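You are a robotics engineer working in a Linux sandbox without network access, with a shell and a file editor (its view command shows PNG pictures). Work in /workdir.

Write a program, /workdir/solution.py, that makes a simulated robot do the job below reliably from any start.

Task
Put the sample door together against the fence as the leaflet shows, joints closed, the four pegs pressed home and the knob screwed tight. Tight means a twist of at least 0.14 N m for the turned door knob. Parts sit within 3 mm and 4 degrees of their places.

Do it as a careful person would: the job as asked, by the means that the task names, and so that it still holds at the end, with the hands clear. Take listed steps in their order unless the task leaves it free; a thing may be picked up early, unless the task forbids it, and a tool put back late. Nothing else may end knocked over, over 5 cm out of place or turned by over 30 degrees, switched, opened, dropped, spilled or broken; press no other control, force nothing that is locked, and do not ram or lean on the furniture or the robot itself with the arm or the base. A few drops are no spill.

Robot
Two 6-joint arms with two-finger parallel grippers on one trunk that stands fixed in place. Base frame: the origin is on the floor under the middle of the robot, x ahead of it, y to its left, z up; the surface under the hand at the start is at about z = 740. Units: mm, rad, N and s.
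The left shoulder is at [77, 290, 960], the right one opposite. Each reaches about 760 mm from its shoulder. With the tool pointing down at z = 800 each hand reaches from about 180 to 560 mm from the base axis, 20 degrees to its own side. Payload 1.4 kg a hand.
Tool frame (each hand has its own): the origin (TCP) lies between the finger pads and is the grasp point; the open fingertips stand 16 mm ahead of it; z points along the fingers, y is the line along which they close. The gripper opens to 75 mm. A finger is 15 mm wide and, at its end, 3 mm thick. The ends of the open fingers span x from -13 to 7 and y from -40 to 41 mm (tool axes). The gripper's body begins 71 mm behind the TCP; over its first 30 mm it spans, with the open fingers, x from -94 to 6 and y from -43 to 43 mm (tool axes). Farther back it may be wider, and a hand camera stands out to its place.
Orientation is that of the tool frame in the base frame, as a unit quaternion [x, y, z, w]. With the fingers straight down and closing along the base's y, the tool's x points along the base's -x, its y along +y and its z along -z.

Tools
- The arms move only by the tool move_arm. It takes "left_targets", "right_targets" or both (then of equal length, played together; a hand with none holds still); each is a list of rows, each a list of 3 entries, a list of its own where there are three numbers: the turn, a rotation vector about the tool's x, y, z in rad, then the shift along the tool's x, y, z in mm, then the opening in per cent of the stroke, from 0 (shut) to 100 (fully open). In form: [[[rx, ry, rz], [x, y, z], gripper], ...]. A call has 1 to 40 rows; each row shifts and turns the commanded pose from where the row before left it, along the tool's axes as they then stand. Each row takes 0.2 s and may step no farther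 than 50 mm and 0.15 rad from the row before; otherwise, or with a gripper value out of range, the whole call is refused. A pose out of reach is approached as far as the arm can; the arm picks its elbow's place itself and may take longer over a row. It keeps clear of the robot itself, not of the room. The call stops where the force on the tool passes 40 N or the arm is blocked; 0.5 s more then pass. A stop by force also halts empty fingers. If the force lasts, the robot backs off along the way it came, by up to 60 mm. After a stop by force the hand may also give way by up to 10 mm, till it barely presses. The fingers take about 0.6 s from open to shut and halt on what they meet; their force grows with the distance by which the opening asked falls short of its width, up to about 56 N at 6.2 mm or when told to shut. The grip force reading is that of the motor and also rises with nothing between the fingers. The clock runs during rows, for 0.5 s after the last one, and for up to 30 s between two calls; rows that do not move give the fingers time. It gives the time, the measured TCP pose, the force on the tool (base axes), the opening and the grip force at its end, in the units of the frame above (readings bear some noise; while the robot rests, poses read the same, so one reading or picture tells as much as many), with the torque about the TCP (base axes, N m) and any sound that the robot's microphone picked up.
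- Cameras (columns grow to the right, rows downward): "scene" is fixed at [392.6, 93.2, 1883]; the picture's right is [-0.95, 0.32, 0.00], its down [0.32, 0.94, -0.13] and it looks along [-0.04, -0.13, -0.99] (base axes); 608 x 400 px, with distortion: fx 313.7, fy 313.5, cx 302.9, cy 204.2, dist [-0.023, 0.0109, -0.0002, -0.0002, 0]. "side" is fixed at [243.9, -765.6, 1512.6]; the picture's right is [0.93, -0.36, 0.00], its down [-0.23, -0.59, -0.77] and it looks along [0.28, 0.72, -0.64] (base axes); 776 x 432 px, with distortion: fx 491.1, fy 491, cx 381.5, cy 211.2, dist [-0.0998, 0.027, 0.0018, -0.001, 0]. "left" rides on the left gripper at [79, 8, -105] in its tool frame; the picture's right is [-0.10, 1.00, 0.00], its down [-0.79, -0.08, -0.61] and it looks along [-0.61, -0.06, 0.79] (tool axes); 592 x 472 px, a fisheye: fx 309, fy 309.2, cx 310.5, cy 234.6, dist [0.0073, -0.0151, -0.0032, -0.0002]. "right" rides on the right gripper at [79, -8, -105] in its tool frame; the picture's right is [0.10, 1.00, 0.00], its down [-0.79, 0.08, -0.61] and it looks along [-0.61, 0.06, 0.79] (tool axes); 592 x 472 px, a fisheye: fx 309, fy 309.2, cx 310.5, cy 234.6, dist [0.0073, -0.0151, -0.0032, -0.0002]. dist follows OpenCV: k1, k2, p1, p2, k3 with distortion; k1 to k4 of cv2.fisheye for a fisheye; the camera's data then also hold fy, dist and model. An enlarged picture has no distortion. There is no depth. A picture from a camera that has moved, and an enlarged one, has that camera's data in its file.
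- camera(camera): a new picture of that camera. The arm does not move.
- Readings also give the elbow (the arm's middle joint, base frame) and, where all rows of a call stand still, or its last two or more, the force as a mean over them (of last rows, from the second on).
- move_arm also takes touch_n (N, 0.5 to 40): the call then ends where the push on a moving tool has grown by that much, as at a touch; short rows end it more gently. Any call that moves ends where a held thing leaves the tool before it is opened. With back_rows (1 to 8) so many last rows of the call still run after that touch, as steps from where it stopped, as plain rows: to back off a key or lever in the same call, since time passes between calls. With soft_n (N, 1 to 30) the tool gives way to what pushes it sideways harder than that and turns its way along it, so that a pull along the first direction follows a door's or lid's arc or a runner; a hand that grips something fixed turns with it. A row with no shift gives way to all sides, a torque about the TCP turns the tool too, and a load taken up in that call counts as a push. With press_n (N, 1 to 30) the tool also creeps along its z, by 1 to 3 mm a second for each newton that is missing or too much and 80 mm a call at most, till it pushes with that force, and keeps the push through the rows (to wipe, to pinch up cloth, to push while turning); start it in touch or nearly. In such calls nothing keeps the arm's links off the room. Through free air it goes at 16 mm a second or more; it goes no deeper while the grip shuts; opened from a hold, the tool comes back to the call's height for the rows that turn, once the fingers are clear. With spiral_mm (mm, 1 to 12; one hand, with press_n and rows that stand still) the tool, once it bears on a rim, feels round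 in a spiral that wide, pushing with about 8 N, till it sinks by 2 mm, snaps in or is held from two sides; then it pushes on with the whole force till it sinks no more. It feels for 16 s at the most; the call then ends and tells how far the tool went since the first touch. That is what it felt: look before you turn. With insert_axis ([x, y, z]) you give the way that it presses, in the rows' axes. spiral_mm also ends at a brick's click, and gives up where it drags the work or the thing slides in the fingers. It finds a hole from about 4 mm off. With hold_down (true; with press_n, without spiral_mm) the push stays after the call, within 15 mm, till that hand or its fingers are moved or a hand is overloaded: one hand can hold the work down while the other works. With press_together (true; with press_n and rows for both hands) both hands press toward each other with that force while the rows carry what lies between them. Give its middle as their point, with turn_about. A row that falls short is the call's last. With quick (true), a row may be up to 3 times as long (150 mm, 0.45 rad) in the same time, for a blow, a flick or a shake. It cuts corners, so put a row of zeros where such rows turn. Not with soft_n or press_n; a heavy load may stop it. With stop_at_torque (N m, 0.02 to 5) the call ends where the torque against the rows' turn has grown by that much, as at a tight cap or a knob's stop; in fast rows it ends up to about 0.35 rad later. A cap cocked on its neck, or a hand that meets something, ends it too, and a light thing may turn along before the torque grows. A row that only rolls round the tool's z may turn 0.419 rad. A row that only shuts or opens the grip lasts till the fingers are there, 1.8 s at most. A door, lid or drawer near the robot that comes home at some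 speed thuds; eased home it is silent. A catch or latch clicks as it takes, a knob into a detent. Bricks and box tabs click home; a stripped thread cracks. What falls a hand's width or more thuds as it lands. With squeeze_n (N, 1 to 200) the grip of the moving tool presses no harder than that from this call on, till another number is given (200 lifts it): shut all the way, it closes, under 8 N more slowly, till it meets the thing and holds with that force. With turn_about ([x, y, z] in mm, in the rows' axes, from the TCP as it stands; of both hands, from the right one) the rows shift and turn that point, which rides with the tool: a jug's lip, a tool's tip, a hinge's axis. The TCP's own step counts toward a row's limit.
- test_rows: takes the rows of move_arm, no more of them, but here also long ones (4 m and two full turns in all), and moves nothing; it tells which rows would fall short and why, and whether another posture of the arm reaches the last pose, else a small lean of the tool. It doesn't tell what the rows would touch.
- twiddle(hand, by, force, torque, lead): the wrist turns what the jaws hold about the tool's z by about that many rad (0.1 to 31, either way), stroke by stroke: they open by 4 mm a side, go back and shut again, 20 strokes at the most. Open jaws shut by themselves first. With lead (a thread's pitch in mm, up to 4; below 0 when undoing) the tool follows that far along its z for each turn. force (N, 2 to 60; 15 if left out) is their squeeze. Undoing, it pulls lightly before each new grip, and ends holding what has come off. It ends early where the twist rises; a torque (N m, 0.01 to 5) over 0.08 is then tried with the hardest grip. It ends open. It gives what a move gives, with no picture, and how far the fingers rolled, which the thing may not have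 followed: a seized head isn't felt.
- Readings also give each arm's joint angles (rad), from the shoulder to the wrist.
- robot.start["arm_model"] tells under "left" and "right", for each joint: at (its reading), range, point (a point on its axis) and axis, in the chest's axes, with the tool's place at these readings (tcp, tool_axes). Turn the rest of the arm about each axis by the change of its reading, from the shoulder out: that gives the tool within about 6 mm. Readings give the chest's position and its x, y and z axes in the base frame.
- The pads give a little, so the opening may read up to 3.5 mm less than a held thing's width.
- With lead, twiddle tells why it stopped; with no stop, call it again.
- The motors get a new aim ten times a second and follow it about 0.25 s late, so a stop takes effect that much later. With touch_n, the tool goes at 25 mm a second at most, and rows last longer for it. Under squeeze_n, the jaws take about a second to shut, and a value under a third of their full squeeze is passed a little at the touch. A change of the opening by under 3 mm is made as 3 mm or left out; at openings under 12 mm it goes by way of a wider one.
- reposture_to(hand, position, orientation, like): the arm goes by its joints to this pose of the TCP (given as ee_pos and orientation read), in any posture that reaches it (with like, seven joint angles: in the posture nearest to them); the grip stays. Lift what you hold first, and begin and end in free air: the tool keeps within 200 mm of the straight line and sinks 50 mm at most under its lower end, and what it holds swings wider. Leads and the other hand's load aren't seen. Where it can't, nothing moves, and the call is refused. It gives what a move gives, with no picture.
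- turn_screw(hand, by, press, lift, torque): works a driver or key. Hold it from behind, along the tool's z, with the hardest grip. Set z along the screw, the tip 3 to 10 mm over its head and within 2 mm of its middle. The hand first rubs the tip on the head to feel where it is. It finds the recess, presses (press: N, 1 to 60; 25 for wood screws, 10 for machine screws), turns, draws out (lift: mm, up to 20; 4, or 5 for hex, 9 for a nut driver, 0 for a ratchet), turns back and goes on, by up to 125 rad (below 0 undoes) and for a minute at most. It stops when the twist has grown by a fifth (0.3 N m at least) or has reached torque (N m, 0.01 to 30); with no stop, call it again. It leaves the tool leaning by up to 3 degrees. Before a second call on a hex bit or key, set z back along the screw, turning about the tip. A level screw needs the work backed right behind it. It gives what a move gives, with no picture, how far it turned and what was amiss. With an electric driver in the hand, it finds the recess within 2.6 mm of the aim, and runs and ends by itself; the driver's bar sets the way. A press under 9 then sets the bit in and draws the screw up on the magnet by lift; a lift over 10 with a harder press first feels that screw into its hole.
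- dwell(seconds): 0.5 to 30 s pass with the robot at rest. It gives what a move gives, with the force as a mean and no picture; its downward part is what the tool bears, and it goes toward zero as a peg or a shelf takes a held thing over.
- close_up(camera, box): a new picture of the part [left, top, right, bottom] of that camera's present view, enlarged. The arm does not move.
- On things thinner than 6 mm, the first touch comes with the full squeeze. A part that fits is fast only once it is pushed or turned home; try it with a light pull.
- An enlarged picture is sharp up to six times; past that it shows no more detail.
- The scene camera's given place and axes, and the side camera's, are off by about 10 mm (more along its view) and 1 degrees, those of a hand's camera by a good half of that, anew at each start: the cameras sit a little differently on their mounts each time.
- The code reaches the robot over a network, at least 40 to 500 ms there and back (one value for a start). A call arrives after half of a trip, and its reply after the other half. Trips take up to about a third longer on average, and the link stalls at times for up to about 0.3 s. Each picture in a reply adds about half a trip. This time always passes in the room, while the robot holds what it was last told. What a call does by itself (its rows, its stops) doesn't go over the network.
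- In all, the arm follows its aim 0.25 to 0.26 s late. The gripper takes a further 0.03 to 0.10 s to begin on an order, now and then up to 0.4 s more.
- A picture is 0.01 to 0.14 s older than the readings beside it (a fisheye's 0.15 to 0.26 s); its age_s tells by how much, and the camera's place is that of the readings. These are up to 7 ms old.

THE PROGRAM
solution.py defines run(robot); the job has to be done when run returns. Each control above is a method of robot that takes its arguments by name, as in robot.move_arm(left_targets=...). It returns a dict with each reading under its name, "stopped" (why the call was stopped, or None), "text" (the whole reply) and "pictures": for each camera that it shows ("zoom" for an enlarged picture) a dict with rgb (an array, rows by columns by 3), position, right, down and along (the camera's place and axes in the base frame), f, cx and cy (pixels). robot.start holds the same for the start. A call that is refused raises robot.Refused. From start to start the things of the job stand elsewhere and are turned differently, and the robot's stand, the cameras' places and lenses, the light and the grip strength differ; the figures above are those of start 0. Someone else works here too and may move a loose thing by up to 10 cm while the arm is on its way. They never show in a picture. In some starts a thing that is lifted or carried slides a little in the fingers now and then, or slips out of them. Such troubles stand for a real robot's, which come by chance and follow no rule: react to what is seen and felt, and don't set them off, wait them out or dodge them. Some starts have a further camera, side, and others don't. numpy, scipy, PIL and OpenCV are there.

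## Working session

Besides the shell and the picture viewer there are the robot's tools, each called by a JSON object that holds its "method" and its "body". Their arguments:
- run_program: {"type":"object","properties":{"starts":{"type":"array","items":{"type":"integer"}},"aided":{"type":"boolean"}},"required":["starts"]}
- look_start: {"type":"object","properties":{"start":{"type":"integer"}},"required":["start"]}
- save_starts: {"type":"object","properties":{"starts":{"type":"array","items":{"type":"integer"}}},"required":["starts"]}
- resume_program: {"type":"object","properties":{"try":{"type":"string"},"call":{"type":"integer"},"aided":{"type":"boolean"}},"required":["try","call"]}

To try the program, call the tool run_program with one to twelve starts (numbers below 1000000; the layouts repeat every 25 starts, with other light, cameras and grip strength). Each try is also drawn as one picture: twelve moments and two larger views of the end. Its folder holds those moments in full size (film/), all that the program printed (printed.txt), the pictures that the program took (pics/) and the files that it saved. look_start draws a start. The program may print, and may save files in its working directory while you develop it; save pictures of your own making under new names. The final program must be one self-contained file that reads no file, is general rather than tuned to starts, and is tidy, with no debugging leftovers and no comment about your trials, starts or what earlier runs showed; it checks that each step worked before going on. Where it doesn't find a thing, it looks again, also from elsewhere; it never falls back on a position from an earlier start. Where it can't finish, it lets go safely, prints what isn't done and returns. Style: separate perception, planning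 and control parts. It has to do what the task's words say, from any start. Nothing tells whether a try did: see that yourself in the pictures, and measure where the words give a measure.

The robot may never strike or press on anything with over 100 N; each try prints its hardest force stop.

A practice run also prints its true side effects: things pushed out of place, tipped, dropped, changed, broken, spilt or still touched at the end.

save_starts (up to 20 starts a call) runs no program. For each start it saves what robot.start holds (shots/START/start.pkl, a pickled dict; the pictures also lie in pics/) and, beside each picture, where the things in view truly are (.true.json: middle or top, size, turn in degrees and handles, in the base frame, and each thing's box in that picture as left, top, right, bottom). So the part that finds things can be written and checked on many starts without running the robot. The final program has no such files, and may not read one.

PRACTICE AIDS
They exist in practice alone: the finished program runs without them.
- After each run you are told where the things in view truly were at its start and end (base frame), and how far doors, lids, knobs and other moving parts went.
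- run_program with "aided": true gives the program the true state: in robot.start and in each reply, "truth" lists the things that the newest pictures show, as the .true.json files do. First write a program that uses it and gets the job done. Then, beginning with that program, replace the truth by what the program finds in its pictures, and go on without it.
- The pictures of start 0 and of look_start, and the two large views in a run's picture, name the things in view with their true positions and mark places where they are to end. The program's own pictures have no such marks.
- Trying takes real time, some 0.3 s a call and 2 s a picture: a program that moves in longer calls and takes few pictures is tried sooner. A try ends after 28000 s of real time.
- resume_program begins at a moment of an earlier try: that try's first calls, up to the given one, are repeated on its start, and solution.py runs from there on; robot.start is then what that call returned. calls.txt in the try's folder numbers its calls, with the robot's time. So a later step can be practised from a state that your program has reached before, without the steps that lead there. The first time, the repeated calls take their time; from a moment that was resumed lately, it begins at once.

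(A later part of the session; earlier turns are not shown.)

```bash
cd /workdir && cat src/35_search.py src/38_bench.py
```

```text
# ----------------------------------------------------------------------------
# Perception: finding things
# ----------------------------------------------------------------------------

LOOSE_PARTS = {"grooved stile": 1, "tongued stile": 1, "rail": 2, "board": 4, "knob": 1, "peg": 4}
SEARCH_HALF = KIT_HALF + (130, 150)
FOUND = 0.4
PLAIN = 0.6
RESTING_LEANS = {"peg": (0, 90), "knob": (0, 74, 90, 180)}


def level_doubt(shift, turn_deg):
    """The doubt of a thing that is known to stand squarely on something level."""
    return spread(shift, turn_deg, 0.05, 0.03)


def is_level(body):
    return body.doubt[3] < 0.01


def ground(bodies, points):
    """The height of whatever lies highest at these places."""
    sky = np.array([0, 0, 5e4])
    rays = unit(points.reshape(-1, 3) * (1, 1, 0) - sky)
    reach = cast(bodies, sky, rays)[0]
    return np.maximum(sky[2] + reach * rays[:, 2], -KIT_HEIGHT).reshape(points.shape[:-1])


def resting(kind, x, y, yaw, bodies):
    """How a flat part with its middle over (x, y) would lie on the kit, the table and these bodies."""
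    shape = SHAPES[kind]
    sole = shape.corners[shape.corners[:, 2] < 0.1]
    xs, ys = (np.linspace(low, high, int((high - low) / 6) + 2) for low, high in zip(sole.min(0)[:2], sole.max(0)[:2]))
    hull = np.vstack([box(xs, ys, (0,)), shape.points[::8]]) - (0, 0, THICKNESS / 2)
    rolls, pitches = np.radians(np.arange(-39, 40, 3)), np.radians(np.arange(-12, 12.1, 1.5))
    leans = [(a, b, 0) for a in rolls for b in pitches] if len(xs) > len(ys) else [(b, a, 0) for a in rolls for b in pitches]
    turns = rotation((0, 0, yaw)) @ rotation(leans)
    points = np.einsum("kij,nj->kni", turns, hull) + (x, y, 0)
    heights = (ground(bodies, points) - points[..., 2]).max(axis=1)
    best = np.argmin(heights + np.linalg.norm(leans, axis=1))
    place = pose((x, y, heights[best]), turns[best]) @ pose((0, 0, -THICKNESS / 2))
    near_edge = abs(np.max(np.abs((x, y)) - KIT_HALF)) < 6
    sure = lean_of(place) < 0.01 and not near_edge
    return Body(kind, place, level_doubt(3, 2) if sure else spread(4, 3, 4, 9))


def bring_to_rest(body, eye, bodies):
    """A picture hardly tells how far off a part is. One that leans is moved along the line of sight till it touches."""
    sight = body.middle - eye
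    for _ in range(0 if is_level(body) else 2):
        points = carry(body.pose, body.shape.points)
        heights = points[:, 2] - ground(bodies, points)
        clear = min(heights[points[:, 2].argmin()], np.percentile(heights, 5))
        body.pose = shifted(body.pose, *(sight / -sight[2] * np.clip(clear, -4, 4)))


def leaning_over(kind, lean):
    """The pose of a round part that rests on the mat with its middle over the origin and its top toward +x."""
    body = Body(kind, pose(turn=rotation((0, lean, 0))) @ pose(-SHAPES[kind].middle))
    return shifted(body.pose, z=-body.bottom)


def postures(kind, eye, spot, bodies):
    """The ways in which a round part may stand or lie if an eye sees its middle toward a spot. Upright comes first."""
    options = []
    for lean in np.radians(RESTING_LEANS[kind]):
        lying = math.sin(lean) > 0.5
        place, middle = leaning_over(kind, lean), spot
        for _ in range(2):
            floor = float(ground(bodies, middle))
            height = floor + carry(place, SHAPES[kind].middle)[2]
            middle = eye + (spot - eye) * (eye[2] - height) / (eye[2] - spot[2])
        options += [Body(kind, flat(*middle[:2], yaw, floor) @ place, level_doubt(3, 12 if lying else 0.01))
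                    for yaw in np.radians(np.arange(0, 360, 30) if lying else [0])]
    return options


def plan_view(views, bodies, material, height, cell):
    """A map from above of where the views show a material that none of the bodies accounts for."""
    xs, ys = (np.arange(-half, half, cell) for half in SEARCH_HALF)
    points = np.stack(np.meshgrid(xs, ys, [height], indexing="ij"), axis=-1).reshape(-1, 3)
    total, count = np.zeros(len(points)), np.full(len(points), 1e-6)
    for view in views:
        pixels = view.pixels(points)
        shown = np.flatnonzero(view.shows(pixels))
        belief = sample(view.belief[material], pixels[shown])
        likely = belief > 0.1
        eye = view.pose[:3, 3]
        met = cast(bodies + view.riders, eye, unit(points[shown[likely]] - eye))[2]
        belief[likely] *= ~np.isin(met, (material, BLACK))
        total[shown] += belief
        count[shown] += 1
    return (total / count).reshape(len(xs), len(ys)).astype(np.float32)


def stencil(shape, place, cell, border):
    """Weights that take the mean over a shape's outline from above, less the mean of a border round it."""
    half = int((np.linalg.norm(shape.high - shape.low) / 2 + border) / cell) + 2
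    inside = np.zeros((2 * half + 1,) * 2, np.uint8)
    for solid in shape.solids:
        corners = (carry(place, solid.corners)[:, 1::-1] / cell + half) * 16
        cv2.fillConvexPoly(inside, cv2.convexHull(corners.round().astype(np.int32)), 1, shift=4)
    away = cv2.distanceTransform(1 - inside, cv2.DIST_L2, 3) * cell
    rim = (away > 0.3 * border) & (away <= border)
    return (inside / inside.sum() - rim / rim.sum()).astype(np.float32)


def peaks(chart, cell, shape, lying, yaws, border, count):
    """The best places (score, x, y, yaw) for a shape on a map."""
    scores = np.array([cv2.filter2D(chart, -1, stencil(shape, flat(0, 0, yaw) @ lying, cell, border),
                                    borderType=cv2.BORDER_CONSTANT) for yaw in yaws])
    best = scores.max(axis=0)
    found = []
    for _ in range(count):
        i, j = np.unravel_index(best.argmax(), best.shape)
        found.append((best[i, j], i * cell - SEARCH_HALF[0], j * cell - SEARCH_HALF[1], yaws[scores[:, i, j].argmax()]))
        cv2.circle(best, (int(j), int(i)), int(25 / cell), -1.0, -1)
    return found


def find_kit(picture, guess):
    """A view of the kit from a fixed camera, found from a guess of the kit's pose in the base frame."""
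    kit = Body("kit", np.eye(4))
    view = View(picture, inverse(guess) @ stated_pose(picture), np.diag(spread(20, 1.0) ** 2))
    view.balance([kit])
    chart = sum(plan_view([view], [], material, 0, 5) for material in (FELT, PINE, CEDAR))
    score, x, y, yaw = peaks(chart, 5, kit.shape, np.eye(4), np.radians(np.arange(-20, 21, 2)), 25, 1)[0]
    view.move(inverse(flat(x, y, yaw)) @ view.pose)
    view.balance([kit])
    view.covariance = about_origin(view.pose, np.diag(spread(6, 1.0, 12, 1.0) ** 2))
    place_by_felt(view)
    Fit(view, [kit], [kit], {}, (2.5, 2, 2, 2))
    return view if score > 0.3 else None


def place_by_felt(view):
    """Move a fixed camera till the felt's colour ends at the kit's outline. An edge alone may be that of a shadow."""
    points = np.array(box(*(np.arange(-half - 18, half + 19, 5) for half in KIT_HALF), (0,)))
    beyond = (np.abs(points[:, :2]) - KIT_HALF).max(axis=1)
    at_end = np.abs(points[:, 1]) > KIT_HALF[1] - 18
    chosen = thinned([(beyond > -18) & at_end, (beyond > -18) & ~at_end], 500)
    maps = [view.belief[FELT], 1 - view.belief[FELT]]
    step = best_step(view, points[chosen], maps, (beyond[chosen] > 0).astype(int), view.pose[:3, 3], view.covariance, -1)
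    view.move(nudge(view.pose, step))


def about_origin(place, covariance):
    """The covariance of a pose that rides on a frame with the given covariance."""
    lever = np.vstack([motion(place[None, :3, 3], np.zeros(3))[0], np.eye(6)[3:]])
    return lever @ covariance @ lever.T + FIXED_CAMERA


def examine(view, bodies, body):
    """Fit one body to a view whose camera is known. Tells how well it fits, from 0 to 1, and its edges' evidence."""
    everything = bodies + view.riders + [body] * (body not in bodies)
    fit = fit_alone(view, everything, body, body.pose)
    return fit.shares[body] * math.sqrt(standing_out(view, everything, body) or 0.0), fit.evidence[body]


def clearest(views, point):
    return min(views, key=lambda view: np.max(np.abs(view.pixels(point) / view.size - 0.5)))


def reversed_body(body):
    """A flat part turned end for end in its place."""
    return Body(body.kind, body.pose @ flat(0, 0, math.pi), body.doubt)


def at_the_edge(x, y):
    """Which way is outward, for a flat part that may lean on the kit's edge; zero elsewhere."""
    return np.sign((x, y)) * (np.abs(np.abs((x, y)) - KIT_HALF - 12) < 24)


def layings(kind, x, y, yaw, bodies):
    """The ways in which a flat part may lie about a place: either way round, over the kit's edge or on other parts."""
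    outward = at_the_edge(x, y)
    options = [resting(kind, *((x, y) + shift * outward), yaw, bodies[:1])
               for shift in (0, 5, -5, -10)[:4 if outward.any() else 1]]
    if any(overlap(options[0], other) for other in bodies[1:]):
        options.append(resting(kind, x, y, yaw, bodies))
    return options + [reversed_body(option) for option in options]


def guesses(views, bodies, kind, count):
    """Poses in which a missing thing may lie, by the outline of its colour."""
    shape = SHAPES[kind]
    material = shape.solids[0].material
    yaws = np.radians(np.arange(0, 180, 5))
    if kind in FLAT_PARTS:
        chart = plan_view(views, bodies, material, THICKNESS - 4, 2.5)
        for score, x, y, yaw in peaks(chart, 2.5, shape, np.eye(4), yaws, 12, count):
            if score > 0.25:
                yield layings(kind, x, y, yaw, bodies)
        return
    chart = plan_view(views, bodies, material, shape.high[0], 1.5)
    for score, x, y, _ in peaks(chart, 1.5, shape, leaning_over(kind, math.pi / 2), yaws[::3], 8, count):
        if score > 0.2:
            spot = np.array([x, y, shape.high[0]])
            yield postures(kind, clearest(views, spot).pose[:3, 3], spot, bodies)


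def likeliest(view, bodies, options):
    """The score and the body of the option that a view bears out best. A round part that plainly stands does so."""
    rated = []
    for body in options:
        rated.append((*examine(view, bodies, body), body))
        if body.kind in ROUND_PARTS and not body.has_fallen and rated[-1][0] > PLAIN:
            return rated[-1][0], body
    least = 0.65 * max(score for score, _, _ in rated)
    score, _, body = max((rating for rating in rated if rating[0] >= least),
                         key=lambda rating: rating[1] * (1 if is_level(rating[2]) else 0.9))
    bring_to_rest(body, view.pose[:3, 3], bodies)
    return score, body


def overlap(body, other):
    """Whether two bodies claim the same room."""
    if np.linalg.norm(body.middle - other.middle) < 6:
        return True
    core = body.middle + 0.6 * (carry(body.pose, body.shape.points) - body.middle)
    return depth_in(other, core).max() > 2


def search(views, bodies, kind, missing, ruled_out=()):
    """Find up to so many things of a kind that the bodies don't account for, but none where one was seen by mistake."""
    rated = [likeliest(clearest(views, options[0].middle), bodies, options)
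             for options in guesses(views, bodies, kind, missing + 2 + len(ruled_out))
             if all(other.kind != kind or np.linalg.norm(other.middle - options[0].middle) > 20 for other in ruled_out)]
    found = []
    for score, body in sorted(rated, key=lambda pair: -pair[0]):
        if score > FOUND and not any(overlap(body, other) for other in found):
            found.append(body)
    return found[:missing]

# ----------------------------------------------------------------------------
# Perception: keeping track of the bench
# ----------------------------------------------------------------------------

LIKELY_KIT = flat(485, -30, 0, TABLE_HEIGHT + KIT_HEIGHT)
LEAST_DOUBT = level_doubt(0.3, 0.12)
STILL_THERE = 0.28


class Trouble(Exception):
    """A step didn't work out."""


def on_sight_line(eye, seen, before):
    """A picture hardly tells how far off a small thing is. In the hand it stays put, or it slides along its axis."""
    sight, away = unit(seen[:3, 3] - eye), before[:3, 3] - eye
    distance = sight @ away
    if np.linalg.norm(distance * sight - away) > 1.6 and abs(sight @ before[:3, 2]) < 0.9:
        distance = np.linalg.lstsq(np.stack([sight, before[:3, 2]], axis=1), away, rcond=None)[0][0]
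    return pose(eye + distance * sight, seen[:3, :3])


class Bench:
    """Where the kit and its parts are, as the cameras have shown them."""

    def __init__(self, robot):
        self.robot = robot
        self.kit = Body("kit", np.eye(4))
        self.parts = []
        self.built_in = set()
        self.ties = {}
        self.mistaken = []
        self.frame = LIKELY_KIT
        self.felt = {}
        self.stale = True

    @property
    def bodies(self):
        return [self.kit] + self.parts

    def others(self, *parts):
        return [body for body in self.bodies if body not in parts]

    def of_kind(self, kind):
        return [part for part in self.parts if part.kind == kind]

    def missing(self, kind):
        return LOOSE_PARTS[kind] - len(self.of_kind(kind))

    def tie(self, part, host, place):
        """A part that sits fast on another is no longer judged by itself: it goes where its host goes."""
        self.built_in.add(part)
        self.ties[part] = host, inverse(host.pose) @ place
        self.move_tied()

    def move_tied(self):
        for part, (host, place) in self.ties.items():
            part.pose = host.pose @ place

    def unsettle(self):
        """After a push, any part of the door may have moved a little."""
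        for part in self.parts:
            if abs(part.middle[1]) < 140:
                part.doubt = np.maximum(part.doubt, level_doubt(1.2, 1))

    def overview(self):
        """Enlarged views of the kit and the table round it from the scene camera."""
        picture = self.robot.camera(camera="scene")["pictures"]["scene"]
        whole = find_kit(picture, self.frame)
        if whole is None:
            raise Trouble("the kit board doesn't show in the scene camera")
        self.frame = stated_pose(picture) @ inverse(whole.pose)
        views = []
        for y in (-310, 0, 310):
            corners = whole.pixels(np.array(box((-230, 190), (y - 190, y + 190), (0,)), float))
            limits = np.r_[np.maximum(corners.min(axis=0), 0), np.minimum(corners.max(axis=0), whole.size - 1)]
            picture = self.robot.close_up(camera="scene", box=[int(limit) for limit in limits])["pictures"]["zoom"]
            place = inverse(self.frame) @ stated_pose(picture)
            doubt = spread(2, 0.2, 4, 0.3) * (1, 1 if y else 0.1, 1, 1, 1, 1)
            view = View(picture, place, about_origin(place, np.diag(doubt ** 2)))
            view.balance([self.kit], whole.felt)
            Fit(view, self.bodies, [self.kit], {}, (5, 4, 3, 2))
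            views.append(view)
        return views

    def survey(self):
        """With both hands empty and out of the way, check the known parts and find the missing ones."""
        views = self.overview()
        known, self.parts, unsure = self.parts, [], []
        holder = [Body("peg", flat(x, HOLDER_Y, 0, PEG_FOOT), level_doubt(0.5, 0.01)) for x in HOLDER_XS]
        for part in known or [Body("grooved stile", flat(FENCE_X - 19, 0), level_doubt(2, 1))] + holder:
            view, rest = clearest(views, part.middle), [self.kit] + [other for other in known if other is not part]
            seen = Body(part.kind, part.pose, np.maximum(part.doubt, level_doubt(1.5, 1)))
            if part not in self.ties and examine(view, rest, seen)[0] > STILL_THERE:
                moved = np.linalg.norm(seen.middle - part.middle)
                part.pose = seen.pose if moved > 4 else part.pose
                part.doubt = seen.doubt if moved > 2 else part.doubt
                self.parts.append(part)
            elif part in self.built_in:
                self.parts.append(part)
            elif (standing_out(view, rest + [part], part) or 0) > 0.4:
                unsure.append(part)
        self.move_tied()
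        self.find_missing(views, self.mistaken)
        for part in unsure:
            if self.missing(part.kind) and not any(overlap(part, other) for other in self.parts):
                self.parts.append(part)
        self.stale = False

    def find_missing(self, views, ruled_out=()):
        for kind in LOOSE_PARTS:
            if self.missing(kind):
                self.parts += search(views, self.bodies, kind, self.missing(kind), ruled_out)

    def hand_view(self, arm):
        """A picture from a hand, set where the arm's calibration has it."""
        picture = arm.picture()
        if arm.mount is None:
            rough = View(picture, arm.tool @ arm.stated_mount, None)
            rough.balance(self.bodies + hand_bodies(arm.tool, arm.opening))
            arm.mount = fit_mount(picture, arm.stated_mount, np.diag(spread(6, 0.4) ** 2), arm.opening, rough.felt)[0].pose
        camera, covariance = arm.calibration.expect(arm.joints, arm.play, arm.mount)
        view = View(picture, camera, covariance, hand_bodies(arm.tool, arm.opening))
        if arm.held:
            arm.held.pose = arm.tool @ arm.hold
            view.riders.append(arm.held)
        view.balance(self.bodies + view.riders, self.felt.get(arm.side))
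        return view

    def align(self, view, unsure):
        """Fit a hand's camera, and the parts, to its picture."""
        bodies = self.bodies + view.riders
        wanted = [body for body in bodies if body.kind not in ("fingers", "palm") and body not in self.ties]
        priors = {item: item.pose for item in [view] + wanted}
        ahead = carry(view.pose, [[0, 0, 150]])
        if pixel_doubt(view, ahead, view.pose[:3, 3], view.covariance) > 5:
            place_camera(view, bodies)
            view.balance(bodies, view.felt)
            priors.update({rider: rider.pose for rider in view.riders})
        fit = Fit(view, bodies, wanted, priors)
        for body in (body for body in unsure if body in wanted):
            alone = fit_alone(view, bodies, body, fit.priors[body])
            if alone.beats(fit, body):
                fit = Fit(view, bodies, wanted, fit.priors | {body: alone.priors[body]}, (4, 2.5, 2))
            body.pose = fit.poses[body]
        return fit

    def look(self, arm, *unsure):
        """Look through a hand's camera. This corrects the arm's calibration, the parts in view and the one held."""
        view = self.hand_view(arm)
        unsure = [*unsure, arm.held] if arm.held else unsure
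        before = {body: body.pose for body in self.parts + view.riders}
        expected, covariance = view.pose, view.covariance
        for widening in (1, 3, 8):
            view.covariance = covariance * widening ** 2
            fit = self.align(view, unsure)
            if fit.share > 0.4:
                break
            view.pose = expected
            for body, place in before.items():
                body.pose = place
        else:
            raise Trouble(f"the kit doesn't show as expected in the {arm.side} camera")
        arm.calibration.learn(view.pose, fit.covariance)
        self.felt[arm.side] = view.felt
        if arm.held:
            tool = view.pose @ inverse(arm.mount)
            if arm.held.kind in ROUND_PARTS and arm.held.doubt[2] > 1:
                arm.held.pose = on_sight_line(view.pose[:3, 3], arm.held.pose, tool @ arm.hold)
            arm.hold = inverse(tool) @ arm.held.pose
        for part in (part for part in self.parts if part not in self.ties):
            if fit.counts[part] > 100 and fit.shares[part] < 0.4:
                self.follow(view, part, fit.shares[part])
            elif fit.shares[part] > 0.3 and is_level(part):
                part.doubt = np.maximum(fit.doubts[part], LEAST_DOUBT)
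            elif not is_level(part):
                bring_to_rest(part, view.pose[:3, 3], self.others(part))
        self.move_tied()
        return view, fit

    def follow(self, view, part, share):
        """Look near by for a part that fits badly where it was."""
        seen = Body(part.kind, part.pose, np.maximum(part.doubt, level_doubt(6, 3)))
        score = examine(view, self.others(part), seen)[0]
        if score > max(FOUND, share + 0.1):
            part.pose, part.doubt = seen.pose, np.maximum(part.doubt, level_doubt(1, 0.5))
        elif share < 0.2:
            self.stale = True

    def inspect(self, arm, part):
        """Look at a part before touching it: is it there, and which way round? If not, is it near by?"""
        part.doubt = np.maximum(part.doubt, level_doubt(2, 1.5))
        view, _ = self.look(arm, part)
        others = self.others(part)
        options = [Body(part.kind, part.pose, np.maximum(part.doubt, level_doubt(2, 1.5)))]
        if part.kind in FLAT_PARTS:
            options.append(reversed_body(options[0]))
            if at_the_edge(*part.middle[:2]).any():
                options += layings(part.kind, *part.middle[:2], yaw_of(part.pose), others)
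        elif part.bottom > ground(others, part.middle) - 2:
            options += postures(part.kind, view.pose[:3, 3], part.middle, others)
        score, seen = likeliest(view, others, options)
        if score < STILL_THERE:
            self.stale = True
            seen = next(iter(search([view], others, part.kind, 1)), None)
        if seen is None:
            if part.kind in ROUND_PARTS and part not in self.built_in:
                self.parts.remove(part)
                self.mistaken.append(part)
            self.built_in -= {part} - set(self.ties)
            raise Trouble(f"the {part.kind} isn't where it was")
        if seen is not options[0]:
            part.pose, part.doubt = seen.pose, seen.doubt
```

```bash
cd /workdir && cat src/40_planning.py
```

```text
# ----------------------------------------------------------------------------
# Planning: grips
# ----------------------------------------------------------------------------

DOWN = np.diag([-1.0, 1.0, -1.0])
FINGERTIP = 16.0
STROKE = 75.0
TRAVEL_HEIGHT = 50.0
FINGER_ROOM = 8.0
FINGER_BACKS = 1.8
JOINT_ROOM = 0.06
LAYING_ROOM = 2.0
TURNING_TILT = 11
HAND = Shape([Solid(box((-94, 6), both(43), (-71, -101)), BLACK), Solid(box((60, 100), both(30), (-90, -125)), BLACK)],
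             step=8)
SPINS = [flat(0, 0, angle) for angle in np.radians(np.arange(0, 360, 15))]


def pointing(x, y, z, yaw, tilt):
    """A tool pose with the fingertips over (x, y) and z above the ground, swung forward by tilt."""
    turn = rotation((0, 0, yaw)) @ rotation((0, -tilt, 0)) @ DOWN
    return pose((x, y, z + 6.5 * abs(math.sin(tilt))), turn) @ pose((0, 0, -FINGERTIP))


def raised(place, height):
    return shifted(place, z=height)


def facing(place, yaw):
    """A level pose at the same point."""
    return flat(*place[:2, 3], yaw, place[2, 3])


def levelled(place):
    """A flat part's pose, tipped level about its middle."""
    middle = carry(place, (0, 0, THICKNESS / 2))
    return flat(*middle[:2], yaw_of(place), middle[2] - THICKNESS / 2)


def clamped(kind, hold):
    """How a part lies in the hand once the pads have shut on it: square to them and midway between."""
    if kind in FLAT_PARTS or abs(hold[1, 2]) > 0.7:
        axis = hold[:3, np.abs(hold[1, :2]).argmax() if kind in FLAT_PARTS else 2]
        turn = rotation(np.cross(axis * np.sign(axis[1]), (0, 1, 0)))
    else:
        turn = rotation(np.cross(hold[:3, 2], unit(hold[:3, 2] * (1, 0, 1))))
    middle = SHAPES[kind].middle
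    return pose(carry(hold, middle) * (1, 0, 1), turn @ hold[:3, :3]) @ pose(-middle)


class Grip:
    """A way to hold or push a part: the tool's pose in the part's frame, the opening to come with and a cost."""

    def __init__(self, tool, width, cost, room=FINGER_ROOM):
        self.tool = tool
        self.width = width
        self.opening = width + 2 * room
        self.cost = cost


@functools.lru_cache(maxsize=None)
def flat_grips(kind, offsets=(0, -25, 25, -50, 50), tilts=(0, 10, 20, 30, 40), height=3, room=FINGER_ROOM):
    """Grips across a flat part, along its length and with the hand leaning along it."""
    shape = SHAPES[kind]
    size = shape.high - shape.low
    along = 0.0 if size[0] > size[1] else math.pi / 2
    return [Grip(flat(*shape.middle[:2], yaw) @ pointing(offset + 7 * math.tan(tilt), 0, height, 0, tilt),
                 size[:2].min(), (offset / 45) ** 2 + 2 * (tilt - 0.1) ** 2 + (height - 3 + FINGER_ROOM - room) / 3, room)
            for yaw, offset, tilt in itertools.product((along, along + math.pi), offsets, np.radians(tilts))]


def awkward_grips(part):
    """Shallow and narrow grips for a flat part that is hemmed in, rolled with it if it leans."""
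    tipped = inverse(levelled(part.pose)) @ part.pose
    grips = []
    for share in (0,) if is_level(part) else (0, 0.5, 1):
        for height, room in itertools.product((3, 6, 9), (8, 5, 3.5)):
            for grip in flat_grips(part.kind, (0, -35, 35, -65, 65), (0, 20, 35), height, room):
                tool = blend(pose((0, 0, 9)), tipped @ pose((0, 0, 9)), share) @ pose((0, 0, -9)) @ grip.tool
                section = carry(inverse(tool) @ tipped, part.shape.points)
                section = section[np.abs(section[:, 0]) < 12]
                across = section[section[:, 2] < FINGERTIP - 2, 1]
                if len(across) and np.ptp(across) > np.ptp(section[:, 1]) - 6:
                    centred = tool @ pose((0, (section[:, 1].max() + section[:, 1].min()) / 2, 0))
                    grips.append(Grip(centred, np.ptp(section[:, 1]), grip.cost + 2 * lean_of(tipped) * (1 - share), room))
    return grips


def pinching(x, z, tilt, floor=0.0):
    """A tool pose with the pads on a point in the plane y = 0, as far as the floor allows."""
    height = max(z - 8.5 * math.cos(tilt) - 6.5 * abs(math.sin(tilt)), floor + 1.6)
    return pointing(x + 8.5 * math.sin(tilt), 0, height, 0, tilt)


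@functools.lru_cache(maxsize=None)
def round_grips(kind, tilts):
    """Grips on the top of a peg, which leave its foot free to enter a hole, or round the head of the knob."""
    grips = []
    for yaw, tilt in itertools.product(np.radians((0, -30, 30, -60, 60, -90, 90)), np.radians(tilts)):
        tool = pointing(2.3 - 6.1 * math.cos(tilt), 0, 21, 0, tilt) if kind == "peg" else pinching(0, KNOB_HEAD, tilt)
        grips.append(Grip(flat(0, 0, yaw) @ tool, 8 if kind == "peg" else 31, yaw ** 2 + tilt ** 2))
    return grips


def fallen_grips(part, resting):
    """Grips on a round part that has fallen over, in which it can be put on the mat in a resting pose.

    They go across it, with the hand leaning along it, or on its ends; on the neck of a knob that is upside down.
    """
    axis, size = part.pose[:3, 2], part.shape.high - part.shape.low
    along = math.atan2(axis[1], axis[0])
    if axis[2] < -0.9:
        ways = [(1, 22, yaw, 0) for yaw in np.radians(np.arange(0, 360, 30))]
    else:
        ways = [(size[2] - 7.5, size[0], along + math.pi, 0), (size[2] - 7.5, size[0], along, 3)]
        ways += [(size[2] / 2, size[2], along + turn, 0.5) for turn in both(math.pi / 2)]
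    tilts = np.radians((-43, -39, -35, -20, 0, 20, 35, 40, 42, 44, 47, 50))
    grips = []
    for (height, width, yaw, cost), tilt, (shift, room) in itertools.product(ways, tilts, ((0, 8), (0, 4), (-4.5, 8), (4.5, 8))):
        x, y, z = carry(part.pose, (0, 0, height))
        tool = inverse(part.pose) @ flat(x, y, yaw) @ pinching(shift, z, tilt, part.bottom)
        if any(hand_fits(raised(resting, -KIT_HEIGHT) @ spin @ tool, width + 2 * room, []) for spin in SPINS):
            grips.append(Grip(tool, width, cost + 3 * tilt ** 2 + abs(shift) / 4 + (FINGER_ROOM - room) / 4, room))
    return grips


def on_its_side(kind):
    """The pose in which a round part is laid down, with a little room under it for the fingertips."""
    return raised(leaning_over(kind, math.pi / 2), LAYING_ROOM)


def usual_grips(kind):
    return flat_grips(kind) if kind in FLAT_PARTS else round_grips(kind, (0, TURNING_TILT, 20, 28, 35, 40, 45))


@functools.lru_cache(maxsize=None)
def pushers(kind, face, along=0):
    """Ways to set the fingers against the side of a flat part that faces along (x, y), so far along that side.

    They are wide open on a long side that faces along x, nearly shut on a rail's tenon and shut on a side toward y.
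    """
    part = Body(kind, np.eye(4))
    if face[1]:
        spot, opening, yaws, tilts = (along, 0), 0.0, (0, 180), (0, 10, 20, 30, 40, 47)
    elif kind == "rail":
        spot, opening, yaws, tilts = (0, 1), 12.0, (0, 180), (10, 16, 22, 28, 35, 42)
    else:
        spot, opening, yaws, tilts = (0, along), STROKE, (0, 180), (0, 5, 10, 15, 20, 25, 32, 40, 47)
    outward = np.array([*face, 0.0])
    grips = []
    for yaw, tilt in itertools.product(np.radians(yaws), np.radians(tilts)):
        ahead = 12 * math.tan(tilt) * math.cos(yaw) * abs(face[1])
        tool = shifted(pointing(spot[0] + ahead, spot[1], 4.5, yaw, tilt), *outward * (part.shape.high + 30))
        fingers = carry(tool, finger_shape(opening).points)
        fingers = fingers[fingers[:, 2] < THICKNESS]
        way = next(way for way in np.arange(0, 60, 0.2) if depth_in(part, fingers - way * outward).max() > 0)
        way -= FINGER_BACKS * abs(face[1])
        grips.append(Grip(shifted(tool, *-way * outward), opening, 3 * (tilt - 0.55 + 0.3 * abs(face[1])) ** 2, room=0))
    return grips


@functools.lru_cache(maxsize=None)
def tenon_grips(end):
    """Ways to take the tenon at a rail's +x or -x end between the fingertips."""
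    return [Grip(pointing(end * 91, 1, 4, math.pi * (end > 0), tilt), 24, 3 * (tilt - 0.45) ** 2, room=13)
            for tilt in np.radians((10, 20, 27, 35, 42))]


@functools.lru_cache(maxsize=None)
def shoulder_grips(end):
    """Ways to take a rail across, close to the shoulder at its +x or -x end."""
    return [Grip(pointing(end * 60, 0, 4, math.pi * (end < 0), tilt), 37, 3 * (tilt - 0.3) ** 2)
            for tilt in np.radians((10, 20, 30, 40, 47))]


# ----------------------------------------------------------------------------
# Planning: which hand, which grip and by way of where
# ----------------------------------------------------------------------------

LANE = Body("lane", np.eye(4), shape=Shape([Solid(box((-165, FENCE_X), both(142), (-20, 40)), UNKNOWN)], step=500))


def room(points, bodies):
    """At least how far points lie from all these bodies."""
    centre = points.mean(axis=0)
    reach = np.linalg.norm(points - centre, axis=1).max() + 15
    near = [body for body in bodies
            if np.linalg.norm(body.middle - centre) < reach + np.linalg.norm(body.shape.high - body.shape.low) / 2]
    return min([15.0, points[:, 2].min() + KIT_HEIGHT] + [-depth_in(body, points).max() for body in near])


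def outline_of(kind, place):
    """Points round a part, at a height where they meet the other things on the mat."""
    return carry(place, SHAPES[kind].points[::5] * (1, 1, 0) + (0, 0, 13.5))


def hand_fits(tool, opening, bodies):
    fingers = carry(tool, finger_shape(float(round(opening))).points[::3])
    return room(fingers, bodies) > 1.5 and room(carry(tool, HAND.points), bodies) > 10


def grip_frame(arm, kind, place):
    """The frame that a part's grips are given in: level for a flat part, facing the arm for a round one that stands."""
    if kind in FLAT_PARTS:
        return levelled(place)
    return facing(place, arm.calibration.bearing(place)) if lean_of(place) < 0.6 else place


def fits_at(arm, kind, grip, places, bodies):
    return all(hand_fits(grip_frame(arm, kind, place) @ grip.tool, grip.opening, bodies) for place in places)


def strain(arm, kind, grips, places):
    """For each grip and place, a cost that grows as the joints near their ends, there or above it."""
    tools = np.array([grip_frame(arm, kind, place) for place in places]) @ np.array([grip.tool for grip in grips])[:, None]
    high = tools.copy()
    high[..., 2, 3] += TRAVEL_HEIGHT
    margins = arm.calibration.margins(np.array([tools, high]).reshape(-1, 4, 4)).reshape(2, *tools.shape[:2]).min(axis=0)
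    costs = np.where(margins > JOINT_ROOM, 0.1 / np.maximum(margins, JOINT_ROOM) ** 1.3, np.inf)
    return costs + np.array([[grip.cost] for grip in grips]) + 0.4 * arm.parked


class Planner:
    """Chooses hands, grips and places for what the bench shows."""

    def __init__(self, arms, bench):
        self.arms = arms
        self.bench = bench

    def way(self, part, grips, places, arms=None):
        """The arm and grip that serve best at all these poses of a part, with room for the fingers; None if none does."""
        bodies = self.bench.others(part)
        rated = [(cost, arm, grip) for arm in (arms or self.arms) if grips
                 for cost, grip in zip(strain(arm, part.kind, grips, places).max(axis=1), grips) if cost < np.inf]
        for _, arm, grip in sorted(rated, key=lambda option: option[0]):
            if fits_at(arm, part.kind, grip, places, bodies):
                return arm, grip
        return None

    def sweep(self, arm, knob, tool):
        """The headings between which a hand can turn a knob: its left and right ends."""
        yaws = arm.calibration.bearing(knob) + np.radians(np.arange(-130, 131, 5))
        margins = arm.calibration.margins(np.array([facing(knob, yaw) @ tool for yaw in yaws]))
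        runs = [list(run) for good, run in itertools.groupby(range(len(yaws)), lambda i: margins[i] > 0.12) if good]
        longest = max(runs, key=len, default=[0])
        return yaws[longest[-1]], yaws[longest[0]]

    def free_places(self, part, aside, lying):
        """Poses in which a part rests on the mat with room all round it; aside means out of the door's way."""
        bodies = self.bench.others(part) + [LANE] * aside
        yaws = np.radians((0, 90, 180, 270) if part.kind in FLAT_PARTS else (90, 135, 180, 225, 270) if lying else (0,))
        resting = on_its_side(part.kind) if lying else np.eye(4)
        places = []
        for x, y, yaw in itertools.product(range(-120, 101, 20), range(-390, 391, 30), yaws):
            points = outline_of(part.kind, flat(x, y, yaw))
            if np.all(np.abs(points[:, :2]) < KIT_HALF - 4 - 30 * lying) and room(points, bodies) > 13:
                places.append(flat(x, y, yaw) @ resting)
        return places

    def leg(self, part, arms, grips, ends, places):
        """For each place, the least cost of carrying a part between it and the ends in one grip."""
        costs, bodies = [np.full(len(places), np.inf)], self.bench.others(part)
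        for arm in arms:
            at_ends = strain(arm, part.kind, grips, ends).max(axis=1) if ends else np.array([grip.cost for grip in grips])
            best = [index for index in np.argsort(at_ends)[:12 if ends else 24]
                    if at_ends[index] < np.inf and fits_at(arm, part.kind, grips[index], ends, bodies)]
            if best:
                chosen = [grips[index] for index in best]
                costs += list(np.maximum(strain(arm, part.kind, chosen, places), at_ends[best, None]))
        return np.min(costs, axis=0)

    def stopover(self, part, goal, aside, holder=None, lying=False):
        """Where to set a part down so that it can go on to its goal: the arm, the grip and the place; None if nowhere.

        A round part that is in the hand may be thought of as spun about its axis.
        """
        if holder:
            spins = SPINS if part.kind in ROUND_PARTS else SPINS[:1]
            tool = inverse(holder.hold)
            if part.kind in FLAT_PARTS:
                tool = raised(tool, max(0, 2 - carry(tool, finger_shape(STROKE).corners)[:, 2].min()))
            arms, grips, starts = [holder], [Grip(spin @ tool, holder.opening, 0) for spin in spins], []
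        else:
            arms, grips, starts = self.arms, usual_grips(part.kind), [part.pose]
        places = self.free_places(part, aside, lying)
        if not places:
            return None
        total = self.leg(part, arms, grips, starts, places)
        total += np.minimum(self.leg(part, self.arms, goal.grips, goal.places, places), 50)
        total += [sum(np.linalg.norm(gap(place, end)[:3]) for end in (part.pose, *goal.places[:1])) / 600 for place in places]
        plans = []
        for index in np.argsort(total)[:60 if holder else 15]:
            way = self.way(part, grips, [*starts, places[index]], arms) if total[index] < np.inf else None
            plans += [(*way, places[index])] if way else []
            about = [shifted(places[index], x, y, -LAYING_ROOM) for x in both(6) for y in both(6)]
            if way and (not lying or self.way(part, goal.grips, about)):
                return plans[-1]
        return next(iter(plans), None)

    def parking(self, arm, goal, aside):
        """Where to set down what a hand holds. A round part that it can't stand up is laid so that it can be next."""
        part = arm.held
        plan = self.stopover(part, goal, aside, arm) or (aside and self.stopover(part, goal, False, arm))
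        if plan or part.kind in FLAT_PARTS:
            return plan
        righting = fallen_grips(Body(part.kind, leaning_over(part.kind, math.pi / 2)), np.eye(4))
        return self.stopover(part, Goal([], righting), True, arm, lying=True)

    def fetch(self, part, goal, aside=False):
        """How to pick a part up: the arm, the grip and whether that grip serves at the goal; None if it can't be done."""
        if part.has_fallen:
            way = (self.way(part, fallen_grips(part, np.eye(4)), [part.pose])
                   or self.way(part, fallen_grips(part, on_its_side(part.kind)), [part.pose]))
            return way and (*way, False)
        if is_level(part):
            way = None if aside else self.way(part, goal.grips, [part.pose, *goal.places])
            if way:
                return *way, True
            way = self.stopover(part, goal, aside)
            if way:
                return *way[:2], False
        way = self.way(part, awkward_grips(part) if part.kind in FLAT_PARTS else usual_grips(part.kind), [part.pose])
        return way and (*way, False)

    def drag(self, part, goal):
        """Where to draw a board or stile that lies out of reach: the face to draw by and the place; None if nowhere."""
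        side = 1 if part.pose[0, 0] > 0 else -1
        best = None
        for distance in range(20, 141, 20):
            place = part.pose @ flat(-side * distance, 0)
            points = outline_of(part.kind, place)
            if room(points, self.bench.others(part)) < 6 or points[:, 0].min() < -KIT_HALF[0]:
                break
            if self.way(part, flat_grips(part.kind), [place]):
                best = (side, 0), place
                if self.way(part, flat_grips(part.kind, tilts=(0, 10, 20, 30)), [shifted(place, x=20), *goal.places]):
                    break
        return best


# ----------------------------------------------------------------------------
# Planning: the door
# ----------------------------------------------------------------------------

class Goal:
    """The poses in which a part has to be held, and the grips that will do for that."""

    def __init__(self, places, grips):
        self.places = places
        self.grips = grips


class Slot:
    """Where a flat part belongs. It is set down at the entry and pushed along x; at the mouth it meets the frame."""

    def __init__(self, name, kind, place, entry, mouth):
        self.name = name
        self.kind = kind
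        self.place = place
        self.entry = shifted(place, x=entry - place[0, 3])
        self.mouth = mouth
        self.rear = -1 if place[0, 0] > 0 else 1
        self.rear_face = (self.rear, 0)
        self.goal = Goal([self.entry], flat_grips(kind))

    def lacking(self, part):
        """How far a part is short of its place."""
        return self.place[0, 3] - part.pose[0, 3]

    def has_on_track(self, part):
        off = gap(self.place, part.pose)
        return (part.kind == self.kind and is_level(part) and np.all(np.abs(off[1:]) < spread(10, 8, 3)[1:])
                and self.entry[0, 3] - 15 < part.pose[0, 3] < self.place[0, 3] + 6)


SLOTS = [Slot("the grooved stile", "grooved stile", flat(112, 0), 76, 84),
         Slot("the right rail", "rail", flat(21, -111), -11, -3),
         Slot("the left rail", "rail", flat(21, 111, math.pi), -11, -3),
         *(Slot(f"board {number + 1}", "board", flat(75 - 36 * number, 0), -103, -62) for number in range(4)),
         Slot("the tongued stile", "tongued stile", flat(-70, 0), -112, -97)]
GROOVED, RAILS, BOARDS, TONGUED = SLOTS[0], SLOTS[1:3], SLOTS[3:7], SLOTS[7]
HOLES = [(slot, side) for slot in (GROOVED, TONGUED) for side in both(1)]


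class Door:
    """Tells from the bench how far the door has got."""

    def __init__(self, bench):
        self.bench = bench
        self.pegged = None

    def filled(self):
        """The part in each slot, or on its way in, up to the first empty slot."""
        if self.pegged:
            return self.pegged
        parts = {}
        for slot in SLOTS:
            found = [part for part in self.bench.parts if slot.has_on_track(part) and part not in parts.values()]
            if not found:
                break
            parts[slot] = min(found, key=slot.lacking)
        return parts

    def loose(self):
        filled = self.filled()
        placed = [*filled.values(), *self.bench.built_in]
        if TONGUED in filled:
            placed += [self.standing_at("peg", self.hole(slot, side, filled[slot])) for slot, side in HOLES]
            placed.append(self.standing_at("knob", self.stud(filled[TONGUED])))
        return [part for part in self.bench.parts if part not in placed]

    def strays(self):
        """Loose parts that are in the door's way, or that lean on another part. The highest come first."""
        def leaning(part):
            others = self.bench.others(part, self.bench.kit)
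            return not is_level(part) and room(carry(part.pose, part.shape.points), others) < 2 < part.middle[2] - 9
        found = [part for part in self.loose() if leaning(part) or depth_in(LANE, carry(part.pose, part.shape.points)).max() > 0]
        return sorted(found, key=lambda part: -part.middle[2])

    def tenon(self, slot, part, end):
        """The middle of the tip of a rail's front (1) or rear (-1) tenon."""
        return carry(part.pose, (-end * slot.rear * 99, 1, THICKNESS / 2))

    def middle_line(self, slot):
        """The y along which a slot's part has to come in."""
        parts = self.filled()
        if slot in RAILS and GROOVED in parts:
            return slot.place[1, 3] + parts[GROOVED].pose[1, 3]
        if slot is not GROOVED and all(rail in parts for rail in RAILS):
            return np.mean([self.tenon(rail, parts[rail], -1)[1] for rail in RAILS])
        return slot.place[1, 3]

    def entry(self, slot):
        return shifted(slot.entry, y=self.middle_line(slot) - slot.entry[1, 3])

    def straight(self, slot, rail):
        """A rail's pose if it lay square to its mortise, as far in as it is."""
        return shifted(slot.place, x=-slot.lacking(rail), y=self.filled()[GROOVED].pose[1, 3])

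    def home(self, slot, part):
        """Where to push a part: to its place, but along its own line as long as it is short of the mouth."""
        stile = self.filled().get(GROOVED)
        if slot is TONGUED:
            return shifted(slot.place, y=self.middle_line(slot) if part.pose[0, 3] < slot.mouth + 12 else part.pose[1, 3])
        return slot.place if slot is GROOVED or stile is None else shifted(slot.place, y=stile.pose[1, 3])

    def hole(self, slot, side, stile=None):
        """The top of a peg's hole, in a stile that is in its place unless it is given."""
        inset = HOLE_INSET if slot is TONGUED else -HOLE_INSET
        return pose(carry(stile.pose if stile else slot.place, (inset, side * HOLE_Y, THICKNESS)))

    def stud(self, stile=None):
        return pose(carry(stile.pose if stile else TONGUED.place, (0, 0, STUD_TOP)))

    def standing_at(self, kind, place):
        """The peg that stands in a hole, or the knob on the stud; None if there is none."""
        for part in self.bench.of_kind(kind):
            off = part.pose[:3, 3] - place[:3, 3]
            if not part.has_fallen and np.linalg.norm(off[:2]) < 6 and off[2] < -2:
                return part
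        return None


class Seeker:
    """Where a hole or the stud may truly lie, relative to where it is seen."""

    CAPTURE = 0.85

    def __init__(self):
        self.spots = np.array(list(itertools.product(np.arange(-3, 3.1, 0.25), repeat=2)))
        self.chances = np.exp(-0.5 * np.square(self.spots / 0.8).sum(axis=1))

    def caught(self, offsets, blur):
        return ndtr((self.CAPTURE - np.linalg.norm(self.spots - offsets[..., None, :], axis=-1)) / blur)

    def best(self):
        return self.spots[np.argmax(self.caught(self.spots, 0.5) @ self.chances)]

    def missed(self, offset):
        self.chances *= 1 - 0.9 * self.caught(offset, 0.25)
```

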